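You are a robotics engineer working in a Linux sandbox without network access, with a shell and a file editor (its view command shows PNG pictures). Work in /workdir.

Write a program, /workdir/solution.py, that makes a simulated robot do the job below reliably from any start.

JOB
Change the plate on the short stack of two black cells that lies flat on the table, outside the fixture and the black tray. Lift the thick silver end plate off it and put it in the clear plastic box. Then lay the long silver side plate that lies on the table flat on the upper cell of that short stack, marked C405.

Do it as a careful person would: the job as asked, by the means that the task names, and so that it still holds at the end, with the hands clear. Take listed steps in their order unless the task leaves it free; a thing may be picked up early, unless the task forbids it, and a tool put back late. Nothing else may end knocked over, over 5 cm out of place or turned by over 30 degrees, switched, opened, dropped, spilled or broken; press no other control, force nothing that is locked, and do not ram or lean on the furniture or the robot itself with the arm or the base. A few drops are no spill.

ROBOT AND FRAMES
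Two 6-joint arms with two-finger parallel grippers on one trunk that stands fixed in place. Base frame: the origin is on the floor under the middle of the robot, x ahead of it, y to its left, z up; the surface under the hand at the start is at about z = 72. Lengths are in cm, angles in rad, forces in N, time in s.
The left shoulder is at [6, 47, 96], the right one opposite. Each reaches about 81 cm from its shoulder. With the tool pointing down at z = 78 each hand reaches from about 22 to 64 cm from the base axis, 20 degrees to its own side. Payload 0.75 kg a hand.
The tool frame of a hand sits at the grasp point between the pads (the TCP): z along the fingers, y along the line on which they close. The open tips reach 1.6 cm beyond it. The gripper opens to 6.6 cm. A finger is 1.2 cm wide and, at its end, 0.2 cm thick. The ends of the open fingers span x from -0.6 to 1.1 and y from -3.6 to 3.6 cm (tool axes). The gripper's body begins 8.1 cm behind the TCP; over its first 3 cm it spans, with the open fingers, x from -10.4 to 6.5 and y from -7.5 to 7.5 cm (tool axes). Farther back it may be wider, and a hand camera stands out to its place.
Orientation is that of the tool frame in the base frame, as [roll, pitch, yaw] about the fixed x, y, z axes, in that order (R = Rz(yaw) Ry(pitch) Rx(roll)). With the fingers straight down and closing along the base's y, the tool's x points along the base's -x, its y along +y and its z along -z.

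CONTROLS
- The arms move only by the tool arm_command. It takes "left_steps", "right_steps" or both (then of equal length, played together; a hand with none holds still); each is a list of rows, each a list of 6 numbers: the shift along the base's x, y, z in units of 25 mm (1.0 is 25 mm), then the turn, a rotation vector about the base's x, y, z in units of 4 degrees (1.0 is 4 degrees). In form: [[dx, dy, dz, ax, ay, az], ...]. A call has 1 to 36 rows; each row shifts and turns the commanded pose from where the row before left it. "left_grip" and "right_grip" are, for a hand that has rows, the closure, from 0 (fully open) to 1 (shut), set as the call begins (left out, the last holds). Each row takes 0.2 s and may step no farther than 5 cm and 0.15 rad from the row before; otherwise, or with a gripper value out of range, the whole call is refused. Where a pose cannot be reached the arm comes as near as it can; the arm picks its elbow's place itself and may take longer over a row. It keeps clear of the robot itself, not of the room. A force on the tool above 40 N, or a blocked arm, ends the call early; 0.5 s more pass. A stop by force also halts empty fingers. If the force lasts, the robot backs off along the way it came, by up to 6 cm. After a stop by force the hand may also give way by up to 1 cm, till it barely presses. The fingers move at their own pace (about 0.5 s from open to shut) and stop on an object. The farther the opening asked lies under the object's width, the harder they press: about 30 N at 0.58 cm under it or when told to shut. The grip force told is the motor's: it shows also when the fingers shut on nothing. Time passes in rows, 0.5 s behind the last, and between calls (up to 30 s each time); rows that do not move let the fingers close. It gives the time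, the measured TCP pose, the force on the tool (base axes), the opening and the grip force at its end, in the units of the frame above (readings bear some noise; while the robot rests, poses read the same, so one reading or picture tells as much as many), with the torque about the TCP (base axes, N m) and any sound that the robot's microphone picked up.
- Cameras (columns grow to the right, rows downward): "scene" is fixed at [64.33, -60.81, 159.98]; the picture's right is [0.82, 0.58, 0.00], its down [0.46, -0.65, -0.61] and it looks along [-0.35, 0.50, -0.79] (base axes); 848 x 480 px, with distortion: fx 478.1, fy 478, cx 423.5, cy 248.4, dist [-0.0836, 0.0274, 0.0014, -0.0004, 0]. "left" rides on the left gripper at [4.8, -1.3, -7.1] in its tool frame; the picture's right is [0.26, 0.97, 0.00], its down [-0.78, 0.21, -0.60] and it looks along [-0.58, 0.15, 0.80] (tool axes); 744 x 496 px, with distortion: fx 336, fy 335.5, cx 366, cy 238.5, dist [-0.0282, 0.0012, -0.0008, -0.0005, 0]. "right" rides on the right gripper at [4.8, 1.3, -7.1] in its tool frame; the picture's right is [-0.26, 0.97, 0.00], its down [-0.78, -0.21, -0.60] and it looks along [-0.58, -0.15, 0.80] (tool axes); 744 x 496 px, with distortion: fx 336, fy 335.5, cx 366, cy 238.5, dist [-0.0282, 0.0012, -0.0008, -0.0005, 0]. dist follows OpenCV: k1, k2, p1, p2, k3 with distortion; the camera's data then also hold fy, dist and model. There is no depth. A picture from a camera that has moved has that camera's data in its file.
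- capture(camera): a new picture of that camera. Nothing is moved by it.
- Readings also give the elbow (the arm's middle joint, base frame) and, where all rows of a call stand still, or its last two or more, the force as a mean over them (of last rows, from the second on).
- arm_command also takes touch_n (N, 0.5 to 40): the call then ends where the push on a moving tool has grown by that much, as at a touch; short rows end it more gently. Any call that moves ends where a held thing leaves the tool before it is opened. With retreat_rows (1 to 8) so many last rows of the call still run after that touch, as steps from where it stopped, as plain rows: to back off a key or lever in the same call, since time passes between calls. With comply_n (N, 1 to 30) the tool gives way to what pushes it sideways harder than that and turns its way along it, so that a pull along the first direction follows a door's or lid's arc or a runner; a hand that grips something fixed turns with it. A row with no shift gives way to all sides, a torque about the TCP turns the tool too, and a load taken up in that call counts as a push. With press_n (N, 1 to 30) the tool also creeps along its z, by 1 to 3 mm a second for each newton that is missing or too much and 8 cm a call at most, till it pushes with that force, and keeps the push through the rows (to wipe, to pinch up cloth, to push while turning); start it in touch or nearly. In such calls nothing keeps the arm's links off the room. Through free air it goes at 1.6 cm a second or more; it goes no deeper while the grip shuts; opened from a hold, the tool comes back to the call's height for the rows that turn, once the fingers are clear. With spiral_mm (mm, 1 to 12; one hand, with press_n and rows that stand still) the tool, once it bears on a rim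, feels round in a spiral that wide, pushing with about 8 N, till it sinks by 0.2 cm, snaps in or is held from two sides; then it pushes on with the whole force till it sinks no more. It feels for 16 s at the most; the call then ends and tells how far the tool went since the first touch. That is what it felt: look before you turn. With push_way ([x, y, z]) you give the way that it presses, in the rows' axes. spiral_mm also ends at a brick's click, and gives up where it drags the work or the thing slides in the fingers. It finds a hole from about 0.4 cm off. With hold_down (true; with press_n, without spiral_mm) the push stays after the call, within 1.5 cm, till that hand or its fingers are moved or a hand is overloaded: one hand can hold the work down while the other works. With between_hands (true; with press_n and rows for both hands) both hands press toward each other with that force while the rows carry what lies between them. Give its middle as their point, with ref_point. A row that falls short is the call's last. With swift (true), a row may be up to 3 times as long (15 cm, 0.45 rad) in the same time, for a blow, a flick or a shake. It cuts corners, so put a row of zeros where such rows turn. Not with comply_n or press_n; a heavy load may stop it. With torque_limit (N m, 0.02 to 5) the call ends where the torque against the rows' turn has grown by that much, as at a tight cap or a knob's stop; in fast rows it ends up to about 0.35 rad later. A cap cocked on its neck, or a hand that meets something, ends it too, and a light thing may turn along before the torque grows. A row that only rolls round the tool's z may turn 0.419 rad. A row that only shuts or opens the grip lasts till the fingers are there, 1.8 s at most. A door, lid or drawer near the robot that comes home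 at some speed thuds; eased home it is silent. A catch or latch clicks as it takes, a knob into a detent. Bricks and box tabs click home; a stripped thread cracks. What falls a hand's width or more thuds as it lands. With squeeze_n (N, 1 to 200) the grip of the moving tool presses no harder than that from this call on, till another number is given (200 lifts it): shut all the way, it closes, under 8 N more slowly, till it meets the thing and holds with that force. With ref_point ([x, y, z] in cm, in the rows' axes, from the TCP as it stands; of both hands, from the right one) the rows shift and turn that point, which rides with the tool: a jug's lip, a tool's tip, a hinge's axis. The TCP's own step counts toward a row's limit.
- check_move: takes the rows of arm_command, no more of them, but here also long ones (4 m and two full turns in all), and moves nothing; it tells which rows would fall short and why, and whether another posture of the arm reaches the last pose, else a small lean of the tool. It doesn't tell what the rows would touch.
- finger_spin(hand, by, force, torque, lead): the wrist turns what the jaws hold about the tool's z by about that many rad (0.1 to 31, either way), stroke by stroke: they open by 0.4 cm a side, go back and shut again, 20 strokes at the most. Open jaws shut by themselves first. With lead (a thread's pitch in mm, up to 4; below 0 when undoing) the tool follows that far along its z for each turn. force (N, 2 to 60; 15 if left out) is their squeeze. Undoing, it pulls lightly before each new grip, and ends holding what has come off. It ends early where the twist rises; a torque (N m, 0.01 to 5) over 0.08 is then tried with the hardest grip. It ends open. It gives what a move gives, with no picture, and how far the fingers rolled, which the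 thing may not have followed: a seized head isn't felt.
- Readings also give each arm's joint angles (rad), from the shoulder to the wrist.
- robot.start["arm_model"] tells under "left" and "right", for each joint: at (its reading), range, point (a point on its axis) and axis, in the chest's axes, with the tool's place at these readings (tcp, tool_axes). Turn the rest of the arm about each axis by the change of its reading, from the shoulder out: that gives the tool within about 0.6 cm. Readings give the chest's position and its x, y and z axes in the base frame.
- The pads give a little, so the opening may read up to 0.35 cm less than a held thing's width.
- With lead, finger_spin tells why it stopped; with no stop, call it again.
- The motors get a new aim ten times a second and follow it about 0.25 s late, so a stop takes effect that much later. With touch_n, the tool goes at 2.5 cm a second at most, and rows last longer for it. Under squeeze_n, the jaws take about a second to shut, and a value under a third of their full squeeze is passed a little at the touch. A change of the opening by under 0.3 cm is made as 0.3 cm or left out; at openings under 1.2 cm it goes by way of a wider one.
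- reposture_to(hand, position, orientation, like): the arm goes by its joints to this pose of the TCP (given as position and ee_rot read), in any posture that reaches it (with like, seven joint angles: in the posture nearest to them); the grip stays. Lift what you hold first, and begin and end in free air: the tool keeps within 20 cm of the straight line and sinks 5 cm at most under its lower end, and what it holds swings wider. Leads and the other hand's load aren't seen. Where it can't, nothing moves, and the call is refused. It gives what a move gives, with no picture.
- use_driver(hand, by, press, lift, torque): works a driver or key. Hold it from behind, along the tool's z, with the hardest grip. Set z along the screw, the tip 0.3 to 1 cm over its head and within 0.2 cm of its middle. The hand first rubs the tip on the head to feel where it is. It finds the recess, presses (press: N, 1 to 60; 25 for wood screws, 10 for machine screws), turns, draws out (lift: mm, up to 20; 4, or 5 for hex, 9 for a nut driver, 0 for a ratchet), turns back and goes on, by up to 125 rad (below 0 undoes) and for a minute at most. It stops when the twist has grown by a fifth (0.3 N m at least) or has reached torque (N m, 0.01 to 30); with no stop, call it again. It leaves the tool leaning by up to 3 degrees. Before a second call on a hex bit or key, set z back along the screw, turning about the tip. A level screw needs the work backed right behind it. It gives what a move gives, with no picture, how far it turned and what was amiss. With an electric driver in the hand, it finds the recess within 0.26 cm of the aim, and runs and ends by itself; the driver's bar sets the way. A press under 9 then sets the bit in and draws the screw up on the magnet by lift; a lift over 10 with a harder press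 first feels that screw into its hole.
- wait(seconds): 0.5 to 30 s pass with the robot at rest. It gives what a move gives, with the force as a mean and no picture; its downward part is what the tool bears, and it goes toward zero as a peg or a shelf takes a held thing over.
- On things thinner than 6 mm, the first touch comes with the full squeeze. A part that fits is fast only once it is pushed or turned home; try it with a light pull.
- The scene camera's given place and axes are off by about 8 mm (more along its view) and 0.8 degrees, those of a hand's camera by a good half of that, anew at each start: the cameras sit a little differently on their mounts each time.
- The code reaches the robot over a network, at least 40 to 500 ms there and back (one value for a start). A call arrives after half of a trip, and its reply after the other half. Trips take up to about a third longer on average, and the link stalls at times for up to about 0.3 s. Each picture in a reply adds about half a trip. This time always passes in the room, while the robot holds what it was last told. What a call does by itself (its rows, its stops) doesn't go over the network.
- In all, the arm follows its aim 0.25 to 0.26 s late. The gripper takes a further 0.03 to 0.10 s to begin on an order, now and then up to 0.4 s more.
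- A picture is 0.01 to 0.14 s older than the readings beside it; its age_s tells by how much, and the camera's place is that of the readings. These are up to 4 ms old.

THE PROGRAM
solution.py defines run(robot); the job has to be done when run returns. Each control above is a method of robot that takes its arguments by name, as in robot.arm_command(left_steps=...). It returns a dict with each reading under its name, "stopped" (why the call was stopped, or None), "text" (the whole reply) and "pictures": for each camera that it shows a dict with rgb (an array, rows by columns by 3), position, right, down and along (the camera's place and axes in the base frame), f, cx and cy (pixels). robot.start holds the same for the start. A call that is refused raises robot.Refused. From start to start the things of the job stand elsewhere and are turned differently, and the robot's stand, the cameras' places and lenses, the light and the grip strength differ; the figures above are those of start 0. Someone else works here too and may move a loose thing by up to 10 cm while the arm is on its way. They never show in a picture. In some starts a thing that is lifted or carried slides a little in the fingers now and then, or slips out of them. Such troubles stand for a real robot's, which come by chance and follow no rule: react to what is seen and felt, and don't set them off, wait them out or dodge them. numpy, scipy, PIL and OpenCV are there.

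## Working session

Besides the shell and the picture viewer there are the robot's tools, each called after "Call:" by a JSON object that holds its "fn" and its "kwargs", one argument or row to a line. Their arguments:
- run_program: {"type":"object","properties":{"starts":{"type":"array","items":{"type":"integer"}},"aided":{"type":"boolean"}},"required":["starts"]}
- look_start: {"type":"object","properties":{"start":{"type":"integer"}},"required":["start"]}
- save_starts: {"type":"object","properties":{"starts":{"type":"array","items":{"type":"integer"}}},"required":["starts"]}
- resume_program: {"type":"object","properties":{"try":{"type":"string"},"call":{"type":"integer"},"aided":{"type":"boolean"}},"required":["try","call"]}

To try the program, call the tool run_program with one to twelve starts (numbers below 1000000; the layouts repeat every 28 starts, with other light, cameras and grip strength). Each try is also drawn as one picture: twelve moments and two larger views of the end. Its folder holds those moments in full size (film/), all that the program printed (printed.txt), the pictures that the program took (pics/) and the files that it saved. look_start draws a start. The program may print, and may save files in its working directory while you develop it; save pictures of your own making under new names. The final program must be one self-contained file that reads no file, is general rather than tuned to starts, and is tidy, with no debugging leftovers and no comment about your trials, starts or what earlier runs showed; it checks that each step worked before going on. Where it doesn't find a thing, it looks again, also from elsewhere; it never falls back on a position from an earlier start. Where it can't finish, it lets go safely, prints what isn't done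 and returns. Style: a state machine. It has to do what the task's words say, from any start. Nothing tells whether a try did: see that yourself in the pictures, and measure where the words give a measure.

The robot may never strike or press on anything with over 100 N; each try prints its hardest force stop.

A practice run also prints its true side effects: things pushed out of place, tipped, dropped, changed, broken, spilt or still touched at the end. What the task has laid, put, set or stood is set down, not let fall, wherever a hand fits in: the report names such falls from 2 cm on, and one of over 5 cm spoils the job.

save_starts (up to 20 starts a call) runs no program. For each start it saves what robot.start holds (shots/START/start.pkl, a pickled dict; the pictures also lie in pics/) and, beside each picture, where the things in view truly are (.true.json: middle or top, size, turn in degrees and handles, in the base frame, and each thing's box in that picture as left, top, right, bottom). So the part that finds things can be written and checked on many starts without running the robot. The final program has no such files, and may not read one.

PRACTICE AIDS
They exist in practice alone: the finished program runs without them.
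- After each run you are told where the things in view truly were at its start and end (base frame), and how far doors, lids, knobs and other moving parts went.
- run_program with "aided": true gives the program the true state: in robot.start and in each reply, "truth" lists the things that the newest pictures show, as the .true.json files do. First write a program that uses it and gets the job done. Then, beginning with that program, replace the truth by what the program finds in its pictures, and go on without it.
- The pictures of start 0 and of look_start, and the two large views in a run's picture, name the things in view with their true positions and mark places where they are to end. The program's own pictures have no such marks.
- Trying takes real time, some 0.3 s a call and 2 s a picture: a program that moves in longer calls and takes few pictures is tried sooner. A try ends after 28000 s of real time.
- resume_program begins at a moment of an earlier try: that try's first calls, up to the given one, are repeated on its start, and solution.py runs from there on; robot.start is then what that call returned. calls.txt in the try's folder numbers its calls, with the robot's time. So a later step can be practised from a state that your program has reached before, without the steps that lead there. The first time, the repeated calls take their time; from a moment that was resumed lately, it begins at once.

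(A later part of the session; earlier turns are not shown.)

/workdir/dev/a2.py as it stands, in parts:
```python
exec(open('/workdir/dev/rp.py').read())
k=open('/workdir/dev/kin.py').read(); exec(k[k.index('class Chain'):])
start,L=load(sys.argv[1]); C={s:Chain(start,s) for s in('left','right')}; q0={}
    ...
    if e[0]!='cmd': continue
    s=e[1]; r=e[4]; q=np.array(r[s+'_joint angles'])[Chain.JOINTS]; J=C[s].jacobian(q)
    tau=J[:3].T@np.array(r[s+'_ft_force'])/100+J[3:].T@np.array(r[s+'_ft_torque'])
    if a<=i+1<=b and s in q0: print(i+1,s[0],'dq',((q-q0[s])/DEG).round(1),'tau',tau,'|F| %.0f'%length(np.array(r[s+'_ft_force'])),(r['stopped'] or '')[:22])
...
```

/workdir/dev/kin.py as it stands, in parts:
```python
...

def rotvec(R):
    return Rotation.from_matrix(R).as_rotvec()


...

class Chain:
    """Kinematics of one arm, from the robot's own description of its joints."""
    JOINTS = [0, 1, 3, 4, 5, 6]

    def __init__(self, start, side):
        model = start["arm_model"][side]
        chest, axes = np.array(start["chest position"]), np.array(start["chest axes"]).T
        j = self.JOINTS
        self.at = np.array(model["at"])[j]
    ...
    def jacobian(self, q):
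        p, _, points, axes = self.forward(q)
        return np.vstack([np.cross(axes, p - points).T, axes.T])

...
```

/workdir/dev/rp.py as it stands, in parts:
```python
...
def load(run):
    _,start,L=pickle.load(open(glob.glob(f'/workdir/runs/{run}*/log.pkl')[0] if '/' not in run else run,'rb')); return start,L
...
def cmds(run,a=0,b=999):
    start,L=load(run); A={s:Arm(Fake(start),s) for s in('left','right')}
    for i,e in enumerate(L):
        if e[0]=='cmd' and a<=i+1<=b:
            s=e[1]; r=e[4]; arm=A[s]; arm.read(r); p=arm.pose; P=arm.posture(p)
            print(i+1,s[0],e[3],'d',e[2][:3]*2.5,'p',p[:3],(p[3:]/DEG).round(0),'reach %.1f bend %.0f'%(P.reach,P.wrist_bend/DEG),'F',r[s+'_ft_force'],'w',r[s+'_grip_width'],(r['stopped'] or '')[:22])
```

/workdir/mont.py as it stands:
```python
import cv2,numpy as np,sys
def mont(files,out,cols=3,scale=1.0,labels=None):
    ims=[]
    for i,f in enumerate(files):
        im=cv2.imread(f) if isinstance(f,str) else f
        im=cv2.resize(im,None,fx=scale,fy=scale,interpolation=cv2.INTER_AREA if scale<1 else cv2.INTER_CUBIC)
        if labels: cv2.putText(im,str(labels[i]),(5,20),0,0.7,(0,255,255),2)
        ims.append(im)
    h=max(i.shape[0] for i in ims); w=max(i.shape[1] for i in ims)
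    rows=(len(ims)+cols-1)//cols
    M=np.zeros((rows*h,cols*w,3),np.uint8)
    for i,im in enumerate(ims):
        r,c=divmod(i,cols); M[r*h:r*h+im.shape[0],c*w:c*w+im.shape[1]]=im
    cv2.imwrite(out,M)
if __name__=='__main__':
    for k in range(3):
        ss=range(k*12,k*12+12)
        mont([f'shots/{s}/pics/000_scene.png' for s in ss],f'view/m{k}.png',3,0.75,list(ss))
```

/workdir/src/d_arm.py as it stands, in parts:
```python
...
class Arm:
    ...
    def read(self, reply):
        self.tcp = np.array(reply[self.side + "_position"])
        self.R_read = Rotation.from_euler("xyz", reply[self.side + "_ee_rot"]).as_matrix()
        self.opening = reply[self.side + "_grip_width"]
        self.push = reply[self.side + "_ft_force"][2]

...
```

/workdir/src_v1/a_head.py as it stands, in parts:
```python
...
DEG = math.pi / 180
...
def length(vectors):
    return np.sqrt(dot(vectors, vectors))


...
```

Call:
{"fn": "run_program", "kwargs": {
  "starts": [0,1,2,3,4,5],
  "aided": true
}}

```text
start 0: the program ran to its end; ended at 164 s after 79 calls; force stops 0; side effects: none; picture: runs/011_start0/film.png
truly, at the start (base frame, cm): end plate middle [54.7, -8.0, 82.0], turned -90.0 degrees; reject box middle [38.0, -30.0, 80.1], turned 0.0 degrees; side plate middle [34.0, 21.1, 72.8], turned 88.0 degrees; battery cell middle [53.0, -7.8, 78.7], turned 0.0 degrees; battery cell middle [53.0, -7.8, 74.2], turned 0.0 degrees
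truly, at the end (base frame, cm): end plate middle [38.4, -30.0, 73.4], turned 1.0 degrees; reject box middle [38.0, -30.0, 80.1], turned 0.0 degrees; side plate middle [53.0, -7.8, 81.8], turned 3.0 degrees; battery cell middle [53.0, -7.8, 78.7], turned 0.0 degrees
truly, parts that move: tall yellow clamp slides from 0 (shut) to 20 (open) mm: 0 at the start, 0 to 0 on the way, 0 at the end; short yellow clamp slides from 0 (shut) to 20 (open) mm: 0 at the start, 0 to 0 on the way, 0 at the end; near black pusher slides from 0 (shut) to 20 (open) mm: 0 at the start, 0 to 0 on the way, 0 at the end; red stop button slides from 0 (shut) to 8 (open) mm: 0 at the start, 0 to 0 on the way, 0 at the end; rear clamp switch turns from 0 (shut) to 90 (open) degrees: 0 at the start, 0 to 0 on the way, 0 at the end; front clamp switch turns from 0 (shut) to 90 (open) degrees: 0 at the start, 0 to 0 on the way, 0 at the end; side clamp switch turns from 0 (shut) to 90 (open) degrees: 0 at the start, 0 to 0 on the way, 0 at the end; blue reset button slides from 0 (shut) to 4 (open) mm: -0 at the start, -0 to -0 on the way, -0 at the end
[survey] call 0 t 0
[choose] call 5 t 11
    plan right c1.6 final=True grip [-0.4  0.   0.5] pick [54.7 -7.6 81.5] [80. 25.  0.] place [ 37.6 -30.   72.9] [-180.   25.    0.] reach [56.92 43.51]
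[approach] call 5 t 11
    plan right c1.6 final=True grip [-0.4  0.   0.5] pick [54.7 -7.6 81.5] [80. 25.  0.] place [ 37.6 -30.   72.9] [-180.   25.    0.] reach [56.92 43.51]
[grasp] call 9 t 21
    lowered: off [0.03 0.09 0.17] [-0.2  0.1 -0.1]
    tip in part [-0.49  0.03  0.67]
    shut 0.59
[lift] call 19 t 40
[carry] call 20 t 47
[set_down] call 24 t 59
    held: centre off [ 0.21 -0.05 -0.15] yaw off 1.3 tilt 1 w 0.59
    lowered: off [0.21 0.11 0.16] [ 0.3 -0.4 -0.4]
[survey] call 33 t 71
[choose] call 36 t 79
    plan left c1.5 final=True grip [ 1.6  -5.3   0.15] pick [39.35 22.51 72.15] [-92.  45.   0.] place [52.34 -2.5  81.15] [-10.  45.   0.] reach [36.17 56.81]
[approach] call 36 t 79
    plan left c1.5 final=True grip [ 1.6  -5.3   0.15] pick [39.35 22.51 72.15] [-92.  45.   0.] place [52.34 -2.5  81.15] [-10.  45.   0.] reach [36.17 56.81]
[grasp] call 40 t 85
    MOVED 5.999999999999999 -1.0000000000000013
Setback: moved.
[recover] call 44 t 93
[survey] call 44 t 93
[choose] call 47 t 100
    plan right c1.3 final=True grip [-1.6   5.3   0.15] pick [33.42 16.18 72.15] [87. 45.  0.] place [51.4  -2.7  81.15] [ 0. 45.  0.] reach [56.   53.97]
[approach] call 47 t 100
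    plan right c1.3 final=True grip [-1.6   5.3   0.15] pick [33.42 16.18 72.15] [87. 45.  0.] place [51.4  -2.7  81.15] [ 0. 45.  0.] reach [56.   53.97]
[grasp] call 51 t 107
    lowered: off [0.24 0.29 0.35] [-0.1  0.9 -0.6]
    tip in part [-1.3   5.07  0.5 ]
    shut 0.16
[lift] call 61 t 127
[carry] call 62 t 132
[set_down] call 65 t 142
    held: centre off [-0.1   0.4  -0.09] yaw off 1.7 tilt 3 w 0.16
    lowered: off [0.32 0.19 0.05] [-0.6  1.   0.8]
[survey] call 75 t 155
[choose] call 79 t 164
[finish] call 79 t 164
Done: the end plate is in the box and the side plate lies on the stack.
calls 79 pics 15 t 164.0 cpu 9 setbacks 1

start 1: the program ran to its end; ended at 183 s after 73 calls; force stops 4, the hardest at 40 N; side effects: none; picture: runs/011_start1/film.png
truly, at the start (base frame, cm): end plate middle [59.8, -3.0, 82.0], turned -90.0 degrees; reject box middle [38.5, -29.2, 80.1], turned -8.0 degrees; side plate middle [50.8, 22.9, 72.8], turned 130.0 degrees; battery cell middle [58.0, -2.8, 78.7], turned 0.0 degrees; battery cell middle [58.0, -2.8, 74.2], turned 0.0 degrees
truly, at the end (base frame, cm): end plate middle [56.8, -7.8, 82.0], turned -86.0 degrees; reject box middle [38.5, -29.2, 80.1], turned -8.0 degrees; side plate middle [50.8, 22.9, 72.8], turned 130.0 degrees; battery cell middle [58.0, -2.8, 78.7], turned 0.0 degrees; battery cell middle [58.0, -2.8, 74.2], turned 0.0 degrees; tall yellow clamp middle [86.1, -21.1, 91.9], slid to 0.0 (shut 0.0, open 2.0); short yellow clamp middle [85.9, -24.2, 85.5], slid to 0.0 (shut 0.0, open 2.0); near black pusher middle [95.3, -11.6, 92.9], slid to 0.0 (shut 0.0, open 2.0); battery cell middle [95.9, -23.9, 89.7], turned -91.0 degrees; battery cell middle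 [96.0, -24.8, 94.2], turned -89.0 degrees; battery cell middle [95.9, -24.0, 98.7], turned -89.0 degrees; battery cell middle [96.0, -24.6, 85.2], turned -89.0 degrees
truly, parts that move: tall yellow clamp slides from 0 (shut) to 20 (open) mm: 0 at the start, 0 to 0 on the way, 0 at the end; short yellow clamp slides from 0 (shut) to 20 (open) mm: 0 at the start, 0 to 0 on the way, 0 at the end; near black pusher slides from 0 (shut) to 20 (open) mm: 0 at the start, 0 to 0 on the way, 0 at the end
[choose] call 5 t 11
    plan right c4.1 final=False grip [ 2.6 -1.6  0.5] pick [58.2 -5.6 81.5] [ 5. 40.  0.] place [51.28 -6.6  81.5 ] [-15.  40.   0.] reach [56.14 54.63]
[approach] call 5 t 11
    plan right c4.1 final=False grip [ 2.6 -1.6  0.5] pick [58.2 -5.6 81.5] [ 5. 40.  0.] place [51.28 -6.6  81.5 ] [-15.  40.   0.] reach [56.14 54.63]
[grasp] call 9 t 19
    lowered: off [0.41 0.24 1.06] [ 0.7  1.5 -0. ]
    tip in part [ 2.36 -1.19  1.56]
Setback: the fingers landed on something.
[recover] call 20 t 43
[survey] call 23 t 51
[choose] call 27 t 60
    plan right c4.0 final=False grip [ 2.6 -1.6  0.5] pick [58.05 -6.33 81.5 ] [ 1. 40.  0.] place [51.28 -6.6  81.5 ] [-15.  40.   0.] reach [56.13 54.63]
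[approach] call 27 t 60
    plan right c4.0 final=False grip [ 2.6 -1.6  0.5] pick [58.05 -6.33 81.5 ] [ 1. 40.  0.] place [51.28 -6.6  81.5 ] [-15.  40.   0.] reach [56.13 54.63]
[grasp] call 31 t 74
    lowered: off [0.2  0.48 0.24] [-0.3  1.2  1. ]
    tip in part [ 2.12 -1.39  0.74]
    shut 0.36
[lift] call 42 t 99
   STOP 43 stopped in row 20 (right hand): the force on the tool passed its limit at 40 N (the readin
   STOP 44 stopped in row 22 (right hand): the force on the tool passed its limit at 40 N (the readin
   STOP 45 stopped in row 12 (right hand): the force on the tool passed its limit at 40 N (the readin
Setback: the right arm was stopped: stopped in row 12 (right hand): the force on the tool passed its limit at 40 N (the readings are from after the stop); the commanded pose is now the measured one.
[recover] call 45 t 113
   STOP 48 stopped in row 6 (right hand): the force on the tool passed its limit at 40 N (the reading
    lowered: off [1.01 0.65 9.75] [-0.3  3.6  1.5]
[survey] call 51 t 126
[choose] call 54 t 135
    plan right c3.7 final=False grip [ 2.6 -1.6  0.5] pick [56.99 -8.21 81.5 ] [ 4. 30.  0.] place [51.28 -6.6  81.5 ] [-15.  30.   0.] reach [56.14 56.  ]
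[approach] call 54 t 135
    plan right c3.7 final=False grip [ 2.6 -1.6  0.5] pick [56.99 -8.21 81.5 ] [ 4. 30.  0.] place [51.28 -6.6  81.5 ] [-15.  30.   0.] reach [56.14 56.  ]
[grasp] call 58 t 147
    lowered: off [0.15 0.25 0.24] [-0.1  0.6  0.5]
    tip in part [ 2.36 -1.43  0.74]
    shut 0.4
[lift] call 69 t 170
   STOP 70 stopped in row 22 (right hand): the held thing left the tool; the commanded pose is now th
Setback: the part slipped out of the fingers.
[recover] call 70 t 176
[give_up] call 73 t 183
Not done.
calls 73 pics 12 t 183.1 cpu 6 setbacks 3

start 2: the program ran to its end; ended at 119 s after 64 calls; force stops 0; side effects: none; picture: runs/011_start2/film.png
truly, at the start (base frame, cm): end plate middle [59.8, -3.0, 82.0], turned -90.0 degrees; reject box middle [43.0, -25.0, 80.1], turned 0.0 degrees; side plate middle [49.6, 14.7, 72.8], turned 21.0 degrees; battery cell middle [58.0, -2.8, 78.7], turned 0.0 degrees; battery cell middle [58.0, -2.8, 74.2], turned 0.0 degrees
truly, at the end (base frame, cm): end plate middle [58.6, -1.9, 82.0], turned -92.0 degrees; reject box middle [43.0, -25.0, 80.1], turned 0.0 degrees; side plate middle [49.6, 14.7, 72.8], turned 21.0 degrees; battery cell middle [58.0, -2.8, 78.7], turned 0.0 degrees; battery cell middle [58.0, -2.8, 74.2], turned 0.0 degrees; tall yellow clamp middle [86.1, -21.1, 91.9], slid to 0.0 (shut 0.0, open 2.0); short yellow clamp middle [86.0, -24.2, 85.5], slid to 0.0 (shut 0.0, open 2.0); near black pusher middle [95.3, -11.6, 92.9], slid to 0.0 (shut 0.0, open 2.0)
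truly, parts that move: tall yellow clamp slides from 0 (shut) to 20 (open) mm: 0 at the start, 0 to 0 on the way, 0 at the end; short yellow clamp slides from 0 (shut) to 20 (open) mm: 0 at the start, 0 to 0 on the way, 0 at the end; near black pusher slides from 0 (shut) to 20 (open) mm: 0 at the start, 0 to 0 on the way, 0 at the end
[survey] call 0 t 0
[choose] call 5 t 10
    plan left c6.4 final=False grip [-2.6 -1.6  0.5] pick [58.2 -0.4 81.5] [-20.  45.   0.] place [54.95  1.19 81.5 ] [-60.  45.   0.] reach [57.26 53.25]
[approach] call 5 t 10
    plan left c6.4 final=False grip [-2.6 -1.6  0.5] pick [58.2 -0.4 81.5] [-20.  45.   0.] place [54.95  1.19 81.5 ] [-60.  45.   0.] reach [57.26 53.25]
[grasp] call 9 t 17
    lowered: off [ 0.12 -0.23  0.38] [-0.4  1.1 -0.1]
    tip in part [-2.37 -1.48  0.88]
    shut 0.0
Setback: the fingers missed the end plate.
[recover] call 20 t 33
[survey] call 23 t 40
[choose] call 26 t 48
    plan left c5.6 final=False grip [-2.6 -1.6  0.5] pick [57.65  0.13 81.5 ] [-16.  45.   0.] place [54.95  1.19 81.5 ] [-60.  45.   0.] reach [57.02 53.25]
[approach] call 26 t 48
    plan left c5.6 final=False grip [-2.6 -1.6  0.5] pick [57.65  0.13 81.5 ] [-16.  45.   0.] place [54.95  1.19 81.5 ] [-60.  45.   0.] reach [57.02 53.25]
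[grasp] call 30 t 57
    lowered: off [-0.18 -0.1   0.35] [-0.9 -0.   0.3]
    tip in part [-2.49 -1.78  0.85]
    shut 0.0
Setback: the fingers missed the end plate.
[recover] call 41 t 74
[survey] call 44 t 81
[choose] call 47 t 89
    plan left c5.4 final=False grip [-2.6 -1.6  0.5] pick [57.35  0.43 81.5 ] [-16.  45.   0.] place [54.95  1.19 81.5 ] [-60.  45.   0.] reach [56.59 53.25]
[approach] call 47 t 89
    plan left c5.4 final=False grip [-2.6 -1.6  0.5] pick [57.35  0.43 81.5 ] [-16.  45.   0.] place [54.95  1.19 81.5 ] [-60.  45.   0.] reach [56.59 53.25]
[grasp] call 51 t 96
    lowered: off [0.09 0.07 0.36] [-0.1  0.2  0.2]
    tip in part [-2.67 -1.51  0.86]
    shut 0.0
Setback: the fingers missed the end plate.
[recover] call 61 t 112
[give_up] call 64 t 119
Not done.
calls 64 pics 12 t 118.9 cpu 5 setbacks 3

start 3: the program ran to its end; ended at 148 s after 66 calls; force stops 0; side effects: end plate was dragged, not carried; picture: runs/011_start3/film.png
truly, at the start (base frame, cm): end plate middle [59.8, 2.0, 82.0], turned -90.0 degrees; reject box middle [43.0, -20.0, 80.1], turned 0.0 degrees; side plate middle [51.3, 34.5, 72.8], turned 178.0 degrees; battery cell middle [58.0, 2.2, 78.7], turned 0.0 degrees; battery cell middle [58.0, 2.2, 74.2], turned 0.0 degrees
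truly, at the end (base frame, cm): end plate middle [58.2, 7.0, 82.0], turned -89.0 degrees; reject box middle [43.0, -20.0, 80.1], turned 0.0 degrees; side plate middle [51.3, 34.5, 72.8], turned 178.0 degrees; battery cell middle [58.0, 2.2, 78.7], turned 0.0 degrees; battery cell middle [58.0, 2.2, 74.2], turned 0.0 degrees; tall yellow clamp middle [86.1, -16.1, 91.9], slid to 0.0 (shut 0.0, open 2.0); red stop button middle [55.1, 51.8, 79.1], slid to 0.0 (shut 0.0, open 0.8); short yellow clamp middle [85.9, -19.2, 85.5], slid to 0.0 (shut 0.0, open 2.0); near black pusher middle [95.3, -6.6, 92.9], slid to 0.0 (shut 0.0, open 2.0)
truly, parts that move: tall yellow clamp slides from 0 (shut) to 20 (open) mm: 0 at the start, 0 to 0 on the way, 0 at the end; short yellow clamp slides from 0 (shut) to 20 (open) mm: 0 at the start, 0 to 0 on the way, 0 at the end; near black pusher slides from 0 (shut) to 20 (open) mm: 0 at the start, 0 to 0 on the way, 0 at the end; red stop button slides from 0 (shut) to 8 (open) mm: 0 at the start, 0 to 0 on the way, 0 at the end
[survey] call 0 t 0
[choose] call 5 t 11
    plan left c5.3 final=False grip [-2.6 -1.6  0.5] pick [58.2  4.6 81.5] [-5. 45.  0.] place [36.6  5.6 72.5] [-90.  45.   0.] reach [55.77 41.37]
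[approach] call 5 t 11
    plan left c5.3 final=False grip [-2.6 -1.6  0.5] pick [58.2  4.6 81.5] [-5. 45.  0.] place [36.6  5.6 72.5] [-90.  45.   0.] reach [55.77 41.37]
[grasp] call 9 t 24
    lowered: off [ 0.34 -0.33  1.82] [-0.4  2.2 -0.5]
    tip in part [-2.27 -1.26  2.32]
Setback: the fingers landed on something.
[recover] call 19 t 45
[survey] call 22 t 51
[choose] call 26 t 60
    plan left c5.1 final=False grip [-2.6 -1.6  0.5] pick [57.62  5.88 81.5 ] [-1. 40.  0.] place [37.13  6.93 72.5 ] [-15.  40.   0.] reach [56.19 41.52]
[approach] call 26 t 60
    plan left c5.1 final=False grip [-2.6 -1.6  0.5] pick [57.62  5.88 81.5 ] [-1. 40.  0.] place [37.13  6.93 72.5 ] [-15.  40.   0.] reach [56.19 41.52]
[grasp] call 30 t 73
    lowered: off [ 0.47 -0.25  1.63] [-0.6  1.5 -0.4]
    tip in part [-2.31 -1.14  2.13]
Setback: the fingers landed on something.
[recover] call 40 t 94
[survey] call 43 t 102
[choose] call 47 t 111
    plan left c4.9 final=False grip [-2.6 -1.6  0.5] pick [57.27  7.51 81.5 ] [-2. 35.  0.] place [37.13  6.93 72.5 ] [-15.  35.   0.] reach [55.79 42.4 ]
[approach] call 47 t 111
    plan left c4.9 final=False grip [-2.6 -1.6  0.5] pick [57.27  7.51 81.5 ] [-2. 35.  0.] place [37.13  6.93 72.5 ] [-15.  35.   0.] reach [55.79 42.4 ]
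[grasp] call 51 t 119
    lowered: off [ 0.6  -0.11  0.93] [ 0.8  1.6 -0.9]
    tip in part [-2.46 -1.01  1.43]
Setback: the fingers landed on something.
[recover] call 63 t 140
[give_up] call 66 t 148
Not done.
calls 66 pics 12 t 147.5 cpu 6 setbacks 3

start 4: the program ran to its end; ended at 154 s after 83 calls; force stops 7, the hardest at 40 N; side effects: end plate is still touched; picture: runs/011_start4/film.png
truly, at the start (base frame, cm): end plate middle [54.8, -3.0, 82.0], turned -90.0 degrees; reject box middle [38.0, -25.0, 80.1], turned 0.0 degrees; side plate middle [54.1, 15.3, 72.8], turned 3.0 degrees; battery cell middle [53.0, -2.8, 78.7], turned 0.0 degrees; battery cell middle [53.0, -2.8, 74.2], turned 0.0 degrees
truly, at the end (base frame, cm): end plate middle [37.2, -2.3, 77.9], turned -112.0 degrees; reject box middle [36.0, -24.5, 80.1], turned 9.0 degrees; side plate middle [54.1, 15.3, 72.8], turned 3.0 degrees; battery cell middle [53.2, -2.8, 78.7], turned 0.0 degrees; battery cell middle [53.0, -2.8, 74.2], turned 0.0 degrees
truly, parts that move: tall yellow clamp slides from 0 (shut) to 20 (open) mm: 0 at the start, 0 to 0 on the way, 0 at the end; short yellow clamp slides from 0 (shut) to 20 (open) mm: 0 at the start, 0 to 0 on the way, 0 at the end; near black pusher slides from 0 (shut) to 20 (open) mm: 0 at the start, 0 to 0 on the way, 0 at the end
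topped in row 17 (right hand): the force on the tool passed its limit at 40 N (the readin
   STOP 23 stopped in row 10 (right hand): the force on the tool passed its limit at 40 N (the readin
   STOP 24 stopped in row 8 (right hand): the force on the tool passed its limit at 40 N (the reading
Setback: the right arm was stopped: stopped in row 8 (right hand): the force on the tool passed its limit at 40 N (the readings are from after the stop); the commanded pose is now the measured one.
[recover] call 24 t 48
    lowered: off [0.58 0.51 9.79] [ 0.   2.4 -0.9]
[survey] call 29 t 56
[choose] call 32 t 62
    plan right c1.2 final=True grip [-0.4  0.   0.5] pick [47.2  -3.71 81.5 ] [65. 15.  0.] place [ 37.6 -25.   72.9] [-180.   15.    0.] reach [55.71 42.52]
[approach] call 32 t 62
    plan right c1.2 final=True grip [-0.4  0.   0.5] pick [47.2  -3.71 81.5 ] [65. 15.  0.] place [ 37.6 -25.   72.9] [-180.   15.    0.] reach [55.71 42.52]
[grasp] call 36 t 70
    lowered: off [0.15 0.08 0.17] [ 0.4  0.7 -0.3]
    tip in part [-0.51  0.13  0.67]
    shut 0.59
[lift] call 48 t 90
Setback: there is no clear way for the part.
[recover] call 48 t 90
   STOP 50 stopped in row 6 (right hand): the force on the tool passed its limit at 40 N (the reading
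    lowered: off [0.52 0.61 9.68] [-0.3  2.5 -0.5]
[survey] call 53 t 100
[choose] call 56 t 106
    plan right c2.9 final=True grip [-0.4  0.   0.5] pick [47.62 -2.72 81.5 ] [52. 30.  0.] place [ 37.6 -25.   72.9] [-180.   30.    0.] reach [51.03 47.25]
[approach] call 56 t 106
    plan right c2.9 final=True grip [-0.4  0.   0.5] pick [47.62 -2.72 81.5 ] [52. 30.  0.] place [ 37.6 -25.   72.9] [-180.   30.    0.] reach [51.03 47.25]
[grasp] call 60 t 116
    lowered: off [0.04 0.11 0.39] [-0.5  0.5 -0. ]
    tip in part [-0.51  0.    0.89]
    shut 0.63
[lift] call 72 t 134
   STOP 73 stopped in row 10 (right hand): the force on the tool passed its limit at 40 N (the readin
   STOP 74 stopped in row 7 (right hand): the force on the tool passed its limit at 40 N (the reading
   STOP 75 stopped in row 7 (right hand): the force on the tool passed its limit at 40 N (the reading
Setback: the right arm was stopped: stopped in row 7 (right hand): the force on the tool passed its limit at 40 N (the readings are from after the stop); the commanded pose is now the measured one.
[recover] call 75 t 142
    lowered: off [-0.12  0.26  6.2 ] [0.2 0.6 0.1]
[give_up] call 83 t 154
Not done.
calls 83 pics 12 t 153.6 cpu 13 setbacks 3

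start 5: the program ran to its end; ended at 160 s after 69 calls; force stops 6, the hardest at 40 N; side effects: reject box is still touched; picture: runs/011_start5/film.png
truly, at the start (base frame, cm): end plate middle [59.8, -3.0, 82.0], turned -90.0 degrees; reject box middle [34.8, -26.6, 80.1], turned -89.0 degrees; side plate middle [37.8, 24.3, 72.8], turned -103.0 degrees; battery cell middle [58.0, -2.8, 78.7], turned 0.0 degrees
truly, at the end (base frame, cm): end plate middle [56.2, -25.3, 73.0], turned -92.0 degrees; reject box middle [33.5, -27.4, 80.1], turned -86.0 degrees; side plate middle [37.8, 24.3, 72.8], turned -103.0 degrees; battery cell middle [58.0, -2.8, 78.7], turned 0.0 degrees; battery cell middle [58.0, -2.8, 74.2], turned 0.0 degrees; short yellow clamp middle [85.9, -24.2, 85.5], slid to 0.0 (shut 0.0, open 2.0); tall yellow clamp middle [86.1, -21.1, 91.9], slid to 0.0 (shut 0.0, open 2.0); battery cell middle [96.0, -24.6, 85.2], turned -89.0 degrees; near black pusher middle [95.3, -11.6, 92.9], slid to 0.0 (shut 0.0, open 2.0); battery cell middle [95.9, -23.9, 89.7], turned -91.0 degrees
truly, parts that move: tall yellow clamp slides from 0 (shut) to 20 (open) mm: 0 at the start, 0 to 0 on the way, 0 at the end; short yellow clamp slides from 0 (shut) to 20 (open) mm: 0 at the start, 0 to 0 on the way, 0 at the end; near black pusher slides from 0 (shut) to 20 (open) mm: 0 at the start, 0 to 0 on the way, 0 at the end
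0.5] pick [58.2 -5.6 81.5] [ 0. 45.  0.] place [56.1 -6.1 81.5] [90. 45.  0.] reach [55.93 56.59]
[grasp] call 9 t 25
    lowered: off [ 0.25  0.06 -0.35] [-0.1  0.7  0.4]
    tip in part [ 2.54 -1.35  0.15]
    shut 0.41
[lift] call 21 t 48
   STOP 22 stopped in row 17 (right hand): the force on the tool passed its limit at 40 N (the readin
   STOP 23 stopped in row 13 (right hand): the force on the tool passed its limit at 40 N (the readin
   STOP 24 stopped in row 11 (right hand): the force on the tool passed its limit at 40 N (the readin
Setback: the right arm was stopped: stopped in row 11 (right hand): the force on the tool passed its limit at 40 N (the readings are from after the stop); the commanded pose is now the measured one.
[recover] call 24 t 59
    lowered: off [0.69 0.46 9.13] [-1.   2.4  1.9]
[survey] call 29 t 69
[choose] call 32 t 76
    plan right c3.4 final=True grip [-0.4  0.   0.5] pick [56.39 -3.5  81.5 ] [76. 35.  0.] place [ 34.84 -29.    72.9 ] [-89.  35.   0.] reach [57.58 41.5 ]
[approach] call 32 t 76
    plan right c3.4 final=True grip [-0.4  0.   0.5] pick [56.39 -3.5  81.5 ] [76. 35.  0.] place [ 34.84 -29.    72.9 ] [-89.  35.   0.] reach [57.58 41.5 ]
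[grasp] call 36 t 89
    lowered: off [0.42 0.48 0.68] [-0.2  1.9 -0.6]
    tip in part [-0.87  0.43  1.18]
    shut 0.67
[lift] call 49 t 110
   STOP 50 stopped in row 28 (right hand): the force on the tool passed its limit at 40 N (the readin
   STOP 51 stopped in row 7 (right hand): the force on the tool passed its limit at 40 N (the reading
   STOP 52 stopped in row 7 (right hand): the force on the tool passed its limit at 40 N (the reading
Setback: the right arm was stopped: stopped in row 7 (right hand): the force on the tool passed its limit at 40 N (the readings are from after the stop); the commanded pose is now the measured one.
[recover] call 52 t 121
    lowered: off [1.19 0.28 8.54] [-3.1  3.2 -0.2]
[survey] call 59 t 132
[choose] call 62 t 139
    plan right c0.0 final=True grip [-0.4  0.   0.5] pick [ 53.  -16.3  72.5] [90. 10.  0.] place [ 33.53 -27.8   72.9 ] [-86.  10.   0.] reach [54.67 35.16]
[approach] call 62 t 139
    plan right c0.0 final=True grip [-0.4  0.   0.5] pick [ 53.  -16.3  72.5] [90. 10.  0.] place [ 33.53 -27.8   72.9 ] [-86.  10.   0.] reach [54.67 35.16]
[grasp] call 66 t 149
    MOVED 9.176055797563572 -2.0000000000000027
Setback: moved.
[recover] call 69 t 160
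[give_up] call 69 t 160
Not done.
calls 69 pics 12 t 159.6 cpu 6 setbacks 3
```

```bash
cd /workdir && python3 - <<'E'
exec(open('/workdir/dev/rp.py').read())
print(1); cmds('011_start1',10,50)
print(4); cmds('011_start4',17,28)
print(5); cmds('011_start5',17,28); cmds('011_start5',45,58)
E
```

```text
1
10 r 18 d [ 5.26  1.51 -0.01] p [54.53 -5.76 92.84] [ 4. 40.  0.] reach 55.3 bend 54 F [-8.3, -11.0, 1.2] w 6.6 
11 r 17 d [ 3.66  0.17 -6.84] p [57.88 -5.34 85.85] [ 5. 40. -0.] reach 56.5 bend 49 F [-20.8, -19.3, 2.4] w 6.6 
13 r 4 d [0. 0. 0.] p [57.97 -5.32 85.83] [ 6. 40. -0.] reach 56.5 bend 49 F [-17.4, -17.9, 2.3] w 4.2 
14 r 4 d [ 0.23 -0.29 -1.53] p [58.29 -5.56 84.56] [ 5. 40. -0.] reach 56.4 bend 47 F [-14.6, -13.3, 2.5] w 4.2 
15 r 4 d [-0.09 -0.04 -1.56] p [58.3  -5.54 83.42] [ 5. 40.  0.] reach 56.2 bend 46 F [4.1, 5.5, 5.9] w 4.2 
16 r 2 d [-0.09 -0.05 -0.6 ] p [58.21 -5.57 82.86] [ 5. 40.  0.] reach 56.1 bend 45 F [4.4, 5.1, 5.5] w 4.2 
17 r 2 d [-0.01 -0.02 -0.6 ] p [58.18 -5.62 82.61] [ 5. 40.  0.] reach 56.1 bend 45 F [-15.2, -15.7, 7.6] w 4.24 
18 r 2 d [ 0.   0.  -0.6] p [58.23 -5.6  82.59] [ 5. 40. -0.] reach 56.1 bend 45 F [-16.7, -14.3, 10.9] w 4.24 
19 r 2 d [ 0.   0.  -0.6] p [58.43 -5.46 82.57] [ 5. 41.  0.] reach 56.2 bend 44 F [-12.9, -8.9, 15.5] w 4.24 
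20 r 2 d [ 0.   0.  -0.6] p [58.61 -5.36 82.56] [ 6. 41. -0.] reach 56.2 bend 44 F [-8.3, -5.6, 16.6] w 4.24 
21 r 4 d [0. 0. 0.] p [58.55 -5.3  82.59] [ 6. 41.  0.] reach 56.2 bend 44 F [-8.6, -10.1, -0.7] w 5.6 
22 r 13 d [-1.05 -1.09  5.5 ] p [56.98 -6.8  82.89] [ 6. 41. -1.] reach 54.4 bend 42 F [18.8, 20.2, -7.3] w 5.6 
23 r 4 d [0. 0. 0.] p [56.86 -6.87 82.94] [ 7. 41. -1.] reach 54.2 bend 42 F [16.7, 19.1, -6.9] w 6.6 
24 r 10 d [-10.38  -3.7   21.06] p [ 47.36 -10.29 104.15] [ 7. 41. -2.] reach 51.9 bend 62 F [-0.6, -0.2, -10.3] w 6.6 
25 r 12 d [-18.45  -9.75  -1.41] p [ 28.28 -19.76 104.92] [39. 22.  2.] reach 40.6 bend 66 F [8.3, 12.4, 4.5] w 6.6 
26 r 11 d [-15.27  -3.49  -1.14] p [ 12.92 -24.16 104.5 ] [74.  0.  0.] reach 38.9 bend 90 F [4.9, 12.3, 4.7] w 6.6 
28 r 26 d [33.26 14.31  0.21] p [ 45.61  -9.37 104.21] [17. 20. -1.] reach 56.8 bend 83 F [-17.9, -19.5, -10.8] w 6.6 
29 r 24 d [  2.48   2.34 -11.28] p [48.28 -7.07 93.42] [16. 21.  0.] reach 55.2 bend 67 F [1.1, 2.6, 6.0] w 6.6 
32 r 21 d [ 5.16  0.67 -0.01] p [54.   -6.66 92.85] [ 1. 39. -0.] reach 55.2 bend 57 F [-11.9, -13.6, 0.6] w 6.6 
33 r 17 d [ 4.03  0.32 -6.86] p [57.75 -6.19 85.73] [ 1. 40.  0.] reach 56.4 bend 51 F [-20.2, -20.0, 2.6] w 6.6 
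35 r 4 d [0. 0. 0.] p [57.77 -6.12 85.72] [ 1. 40. -0.] reach 56.5 bend 51 F [-18.7, -19.2, 1.5] w 4.2 
36 r 4 d [ 0.28 -0.21 -1.42] p [58.29 -6.08 85.04] [ 1. 41.  1.] reach 56.4 bend 49 F [3.9, 4.7, 5.5] w 4.2 
37 r 3 d [-0.21 -0.23 -0.74] p [58.02 -6.37 84.15] [ 1. 40.  0.] reach 56.2 bend 49 F [0.6, 1.3, 4.5] w 4.2 
38 r 3 d [ 0.04  0.05 -1.15] p [57.88 -6.52 82.56] [ 1. 39. -0.] reach 56.2 bend 49 F [-17.7, -18.1, 3.8] w 4.2 
39 r 2 d [ 0.15  0.18 -0.6 ] p [58.04 -6.35 82.1 ] [ 1. 40. -0.] reach 56.3 bend 48 F [-11.6, -8.8, 4.6] w 4.2 
40 r 2 d [-0.    0.02 -0.6 ] p [58.19 -6.14 81.8 ] [ 1. 40.  0.] reach 56.2 bend 47 F [3.5, 5.5, 5.5] w 4.2 
41 r 2 d [-0.13 -0.18 -0.6 ] p [58.25 -5.85 81.74] [ 1. 41.  1.] reach 56.1 bend 46 F [-2.2, -0.9, 7.0] w 4.2 
42 r 4 d [0. 0. 0.] p [58.23 -5.9  81.74] [ 1. 41.  1.] reach 56.1 bend 46 F [0.8, 2.9, 7.6] w 0.36 
43 r 24 d [-1.26 -1.33 10.26] p [56.4  -7.88 82.68] [ 3. 36. -4.] reach 55.7 bend 52 F [4.1, 4.7, -0.1] w 0.36 stopped in row 20 (rig
44 r 22 d [0.41 0.52 9.3 ] p [56.31 -7.96 83.9 ] [ 5. 35. -6.] reach 56.2 bend 55 F [4.8, 5.4, -0.4] w 0.36 stopped in row 22 (rig
45 r 21 d [0.47 0.55 8.08] p [56.07 -8.12 83.55] [ 5. 34. -6.] reach 56.1 bend 55 F [0.8, 0.0, -1.1] w 0.36 stopped in row 12 (rig
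46 r 6 d [ 0.   0.  -2.5] p [56.2  -8.01 82.23] [ 3. 35. -5.] reach 55.8 bend 53 F [4.8, 5.1, 4.4] w 0.4 
47 r 7 d [-0.11 -0.08 -2.5 ] p [56.49 -7.87 81.72] [ 4. 36. -5.] reach 55.8 bend 52 F [-9.4, -7.1, 16.8] w 0.48 
48 r 6 d [ 0.   0.  -2.5] p [57.08 -7.47 81.75] [ 5. 38. -5.] reach 55.8 bend 50 F [3.1, 2.3, 0.4] w 0.44 stopped in row 6 (righ
49 r 4 d [0. 0. 0.] p [57.09 -7.62 81.85] [ 5. 37. -5.] reach 55.9 bend 50 F [-9.0, -9.8, -0.3] w 1.84 
50 r 10 d [-1.06 -1.1   5.5 ] p [56.05 -8.48 85.49] [ 6. 36. -6.] reach 55.2 bend 53 F [21.8, 21.2, -5.5] w 1.84 
4
17 r 3 d [-0.24 -0.11 -1.13] p [54.94 -2.68 82.96] [70. 30. -0.] reach 57.7 bend 54 F [-2.7, -3.8, 3.9] w 4.2 
18 r 2 d [-0.14  0.08 -0.6 ] p [54.96 -2.72 82.58] [70. 30. -0.] reach 57.6 bend 53 F [5.1, 4.0, 5.3] w 4.2 
19 r 2 d [-0.16  0.12 -0.6 ] p [54.77 -2.75 82.  ] [70. 30.  0.] reach 57.5 bend 52 F [-14.0, -11.2, 4.5] w 4.18 
20 r 2 d [ 0.02  0.15 -0.6 ] p [54.85 -2.64 82.  ] [70. 30.  0.] reach 57.5 bend 52 F [-22.7, -20.1, 8.9] w 4.22 
21 r 4 d [0. 0. 0.] p [54.84 -2.36 81.9 ] [69. 31.  0.] reach 57.5 bend 52 F [2.3, 0.5, 9.8] w 0.59 
22 r 36 d [-10.27   2.51  14.52] p [50.16 -2.12 82.05] [69. 26.  2.] reach 55.8 bend 52 F [-1.0, -0.5, 0.0] w 0.58 stopped in row 17 (rig
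23 r 26 d [-6.02  2.24 14.86] p [48.69 -2.22 81.96] [69. 24.  3.] reach 55.4 bend 53 F [-8.7, -6.3, -2.0] w 0.58 stopped in row 10 (rig
24 r 23 d [-4.6   2.29 14.95] p [47.62 -2.11 81.99] [68. 23.  4.] reach 55.2 bend 54 F [0.6, 1.4, 0.4] w 0.58 stopped in row 8 (righ
25 r 4 d [ 0.   0.  -2.5] p [48.08 -1.68 81.83] [68. 25.  3.] reach 55.0 bend 51 F [3.8, 2.0, 12.3] w 0.58 
26 r 4 d [-0.42 -0.38 -2.51] p [48.2  -1.6  81.79] [68. 25.  3.] reach 55.0 bend 50 F [-21.7, -22.1, 24.2] w 0.58 
27 r 4 d [0. 0. 0.] p [48.39 -1.63 81.75] [69. 25.  2.] reach 55.0 bend 50 F [-12.9, -14.0, 23.6] w 1.97 
28 r 5 d [-1.3 -1.2  5.5] p [46.25 -3.68 81.8 ] [68. 21.  4.] reach 53.9 bend 53 F [18.1, 17.5, -3.9] w 1.97 
5
17 r 2 d [-0.1  -0.08 -0.6 ] p [58.13 -5.68 82.06] [ 0. 45. -0.] reach 55.9 bend 46 F [-4.9, -6.7, 3.2] w 4.22 
18 r 2 d [ 0.07  0.08 -0.6 ] p [58.2  -5.68 81.53] [ 0. 45. -0.] reach 55.9 bend 46 F [-0.8, 0.3, 4.7] w 4.22 
19 r 2 d [-0.    0.08 -0.6 ] p [58.36 -5.74 81.13] [ 0. 45. -0.] reach 55.9 bend 45 F [-5.7, -6.4, 7.0] w 4.22 
20 r 2 d [-0.14  0.13 -0.6 ] p [58.45 -5.54 81.15] [-0. 46.  0.] reach 55.9 bend 45 F [-7.9, -9.3, 9.8] w 4.22 
21 r 4 d [0. 0. 0.] p [58.59 -5.78 81.11] [-0. 46.  0.] reach 56.0 bend 45 F [-10.7, -14.4, 9.4] w 0.41 
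22 r 23 d [-1.32 -1.46 10.9 ] p [56.65 -7.11 81.43] [ 2. 41. -4.] reach 55.3 bend 49 F [-7.5, -9.0, 1.2] w 0.37 stopped in row 17 (rig
23 r 19 d [ 0.48 -0.23 10.55] p [56.33 -7.69 81.84] [ 4. 40. -7.] reach 55.2 bend 50 F [-9.2, -12.1, -1.2] w 0.37 stopped in row 13 (rig
24 r 19 d [ 0.77  0.29 10.13] p [56.09 -7.86 81.98] [ 5. 39. -7.] reach 55.2 bend 51 F [-10.0, -12.1, -1.2] w 0.37 stopped in row 11 (rig
25 r 5 d [ 0.   0.  -2.5] p [56.47 -7.59 81.13] [ 3. 40. -5.] reach 55.2 bend 49 F [3.4, 5.3, 8.2] w 0.41 
26 r 5 d [-0.34 -0.23 -2.5 ] p [56.78 -7.4  81.13] [ 4. 41. -5.] reach 55.1 bend 48 F [0.4, 2.8, 20.7] w 0.41 
27 r 4 d [0. 0. 0.] p [56.99 -7.6  81.15] [ 4. 41. -6.] reach 55.1 bend 48 F [-3.3, -2.2, 19.6] w 1.7 
28 r 6 d [-0.93 -1.01  5.5 ] p [54.8  -9.08 81.24] [ 6. 37. -9.] reach 53.9 bend 50 F [16.8, 17.2, -6.5] w 1.81 
45 r 2 d [ 0.07 -0.04 -0.6 ] p [56.46 -3.36 82.24] [76. 35. -0.] reach 57.6 bend 52 F [3.5, 1.5, 10.1] w 4.22 
46 r 2 d [ 0.   0.  -0.6] p [56.57 -3.24 82.24] [76. 36. -0.] reach 57.6 bend 51 F [8.2, 3.8, 12.2] w 4.22 
47 r 2 d [ 0.   0.  -0.6] p [56.66 -3.15 82.24] [76. 36. -0.] reach 57.6 bend 51 F [-4.4, -4.3, 14.9] w 4.25 
48 r 2 d [ 0.   0.  -0.6] p [56.82 -3.02 82.18] [76. 37. -1.] reach 57.6 bend 50 F [-3.3, -4.3, 16.0] w 4.25 
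49 r 4 d [0. 0. 0.] p [56.75 -3.15 81.4 ] [77. 36. -1.] reach 57.6 bend 50 F [-3.5, -3.9, 12.5] w 0.67 
50 r 36 d [ -2.38 -11.57  18.01] p [ 54.26 -10.7   85.2 ] [74. 31.  5.] reach 54.4 bend 57 F [-2.0, -1.5, -1.7] w 0.59 stopped in row 28 (rig
51 r 14 d [-0.08 -4.16 14.2 ] p [ 54.05 -11.99  85.97] [73. 29.  6.] reach 54.3 bend 59 F [5.0, 2.0, 0.9] w 0.59 stopped in row 7 (righ
52 r 14 d [ 0.09 -2.9  13.43] p [ 53.79 -13.21  85.87] [73. 28.  7.] reach 54.2 bend 61 F [-4.4, -3.0, -1.4] w 0.59 stopped in row 7 (righ
53 r 3 d [ 0.   0.  -2.5] p [ 53.94 -13.16  83.7 ] [73. 28.  7.] reach 54.0 bend 59 F [4.6, 2.6, 1.7] w 0.59 
54 r 3 d [-0.14 -0.05 -2.5 ] p [ 53.78 -13.19  81.42] [73. 28.  7.] reach 53.5 bend 56 F [1.4, 0.3, 2.4] w 0.59 
55 r 3 d [ 0.02 -0.01 -2.5 ] p [ 54.02 -13.15  80.42] [71. 29.  8.] reach 53.4 bend 54 F [-12.9, -9.6, 13.4] w 0.59 
56 r 3 d [ 0.   0.  -2.5] p [ 54.98 -12.92  80.54] [70. 31.  7.] reach 53.5 bend 52 F [-8.1, -10.9, 28.2] w 0.59 
57 r 4 d [0. 0. 0.] p [ 55.16 -12.92  80.53] [69. 31.  7.] reach 53.5 bend 52 F [-2.2, -7.4, 28.9] w 2.0 
58 r 4 d [-1.38 -0.68  5.5 ] p [ 52.21 -14.    80.23] [71. 27.  9.] reach 52.1 bend 54 F [18.9, 9.7, -5.4] w 2.0 
```

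View /workdir/runs/011_start1/film.png

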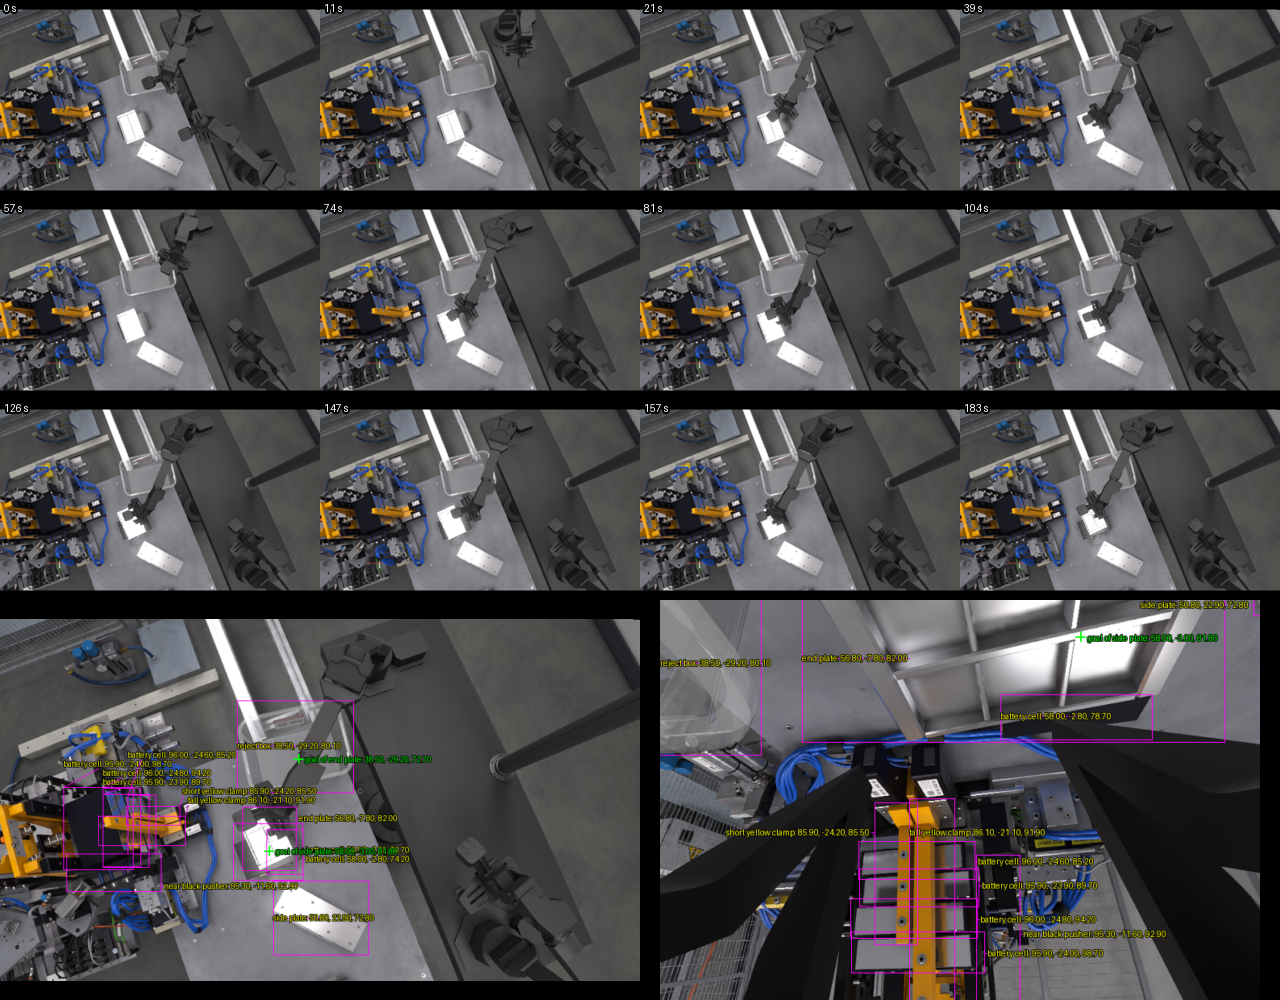

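```bash
cd /workdir && cat > dev/j1.py <<'E'
exec(open('/workdir/dev/rp.py').read())
k=open('/workdir/dev/kin.py').read(); exec(k[k.index('def rotvec'):k.index('def rpy')]); exec(k[k.index('class Chain'):])
def series(run):
    start,L=load(run); C={s:Chain(start,s) for s in('left','right')}; out={'left':[],'right':[]}
    for i,e in enumerate(L):
        if e[0]!='cmd': continue
        s=e[1]; r=e[4]; q=np.array(r[s+'_joint angles'])[Chain.JOINTS]; J=C[s].jacobian(q)
        tau=J[:3].T@np.array(r[s+'_ft_force'])/100+J[3:].T@np.array(r[s+'_ft_torque'])
        d=np.r_[e[2][:3]*2.5,e[2][3:]*4*DEG]
        out[s].append(dict(i=i+1,q=q,J=J,tau=tau,d=d,stop=r['stopped'],w=r[s+'_grip_width'],F=np.array(r[s+'_ft_force']),M=np.array(r[s+'_ft_torque']),n=e[3]))
    return out
if __name__=='__main__':
  for run in [f'011_start{k}' for k in range(6)]:
    S=series(run)
    for s in S:
        X=[];Y=[];FR=[[] for _ in range(6)]
        for a,b in zip(S[s],S[s][1:]):
            if b['stop'] or a['stop']: continue
            dq=b['q']-a['q']
            if length(b['d'][:3])<3 and length(b['d'][3:])<0.1:
                X.append(np.linalg.solve((a['J']+b['J'])/2,b['d'])-dq); Y.append(b['tau']-a['tau'])
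            if b['w']>3:
                for j in range(6):
                    if abs(dq[j])>8*DEG: FR[j].append(-b['tau'][j]*np.sign(dq[j]))
        if len(X)<8: continue
        X=np.array(X);Y=np.array(Y)
        print(run,s,len(X),'k',-(X*Y).sum(0)/(X*X).sum(0),'corr',np.array([np.corrcoef(X[:,j],Y[:,j])[0,1] for j in range(6)]),'fric',np.array([np.median(f) for f in FR]))
E
python3 dev/j1.py
```

```text
011_start0 right 33 k [144.83  97.06 262.18  21.62 128.4    4.82] corr [-0.19 -0.34 -0.42 -0.32 -0.35 -0.25] fric [ 0.35 -0.27  4.06  0.19  1.7  -0.01]
011_start1 right 30 k [ 42.55 202.63 402.37  22.71 104.15   0.23] corr [-0.06 -0.36 -0.5  -0.28 -0.23 -0.02] fric [-0.54 -1.73  5.02  0.26  3.09  0.03]
011_start2 left 30 k [-69.22  57.02 243.45   7.53  54.91   2.35] corr [ 0.1  -0.18 -0.54 -0.22 -0.12 -0.24] fric [ 0.06 -0.86  5.28  0.51  3.42  0.02]
011_start3 left 30 k [168.98 150.94 166.38  25.84  48.75   5.31] corr [-0.19 -0.29 -0.2  -0.27 -0.18 -0.42] fric [-0.1  -0.28  4.41  0.11  2.57 -0.02]
011_start4 right 38 k [129.08 211.97 322.05  30.5   47.31   8.61] corr [-0.34 -0.48 -0.43 -0.37 -0.12 -0.47] fric [ 0.42 -1.3   4.81 -0.    3.18  0.02]
011_start5 right 27 k [ 61.4  191.35 119.86  43.59 211.33   9.44] corr [-0.06 -0.76 -0.16 -0.65 -0.52 -0.69] fric [ 0.34 -0.35  4.37  0.18 -0.07 -0.  ]
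```

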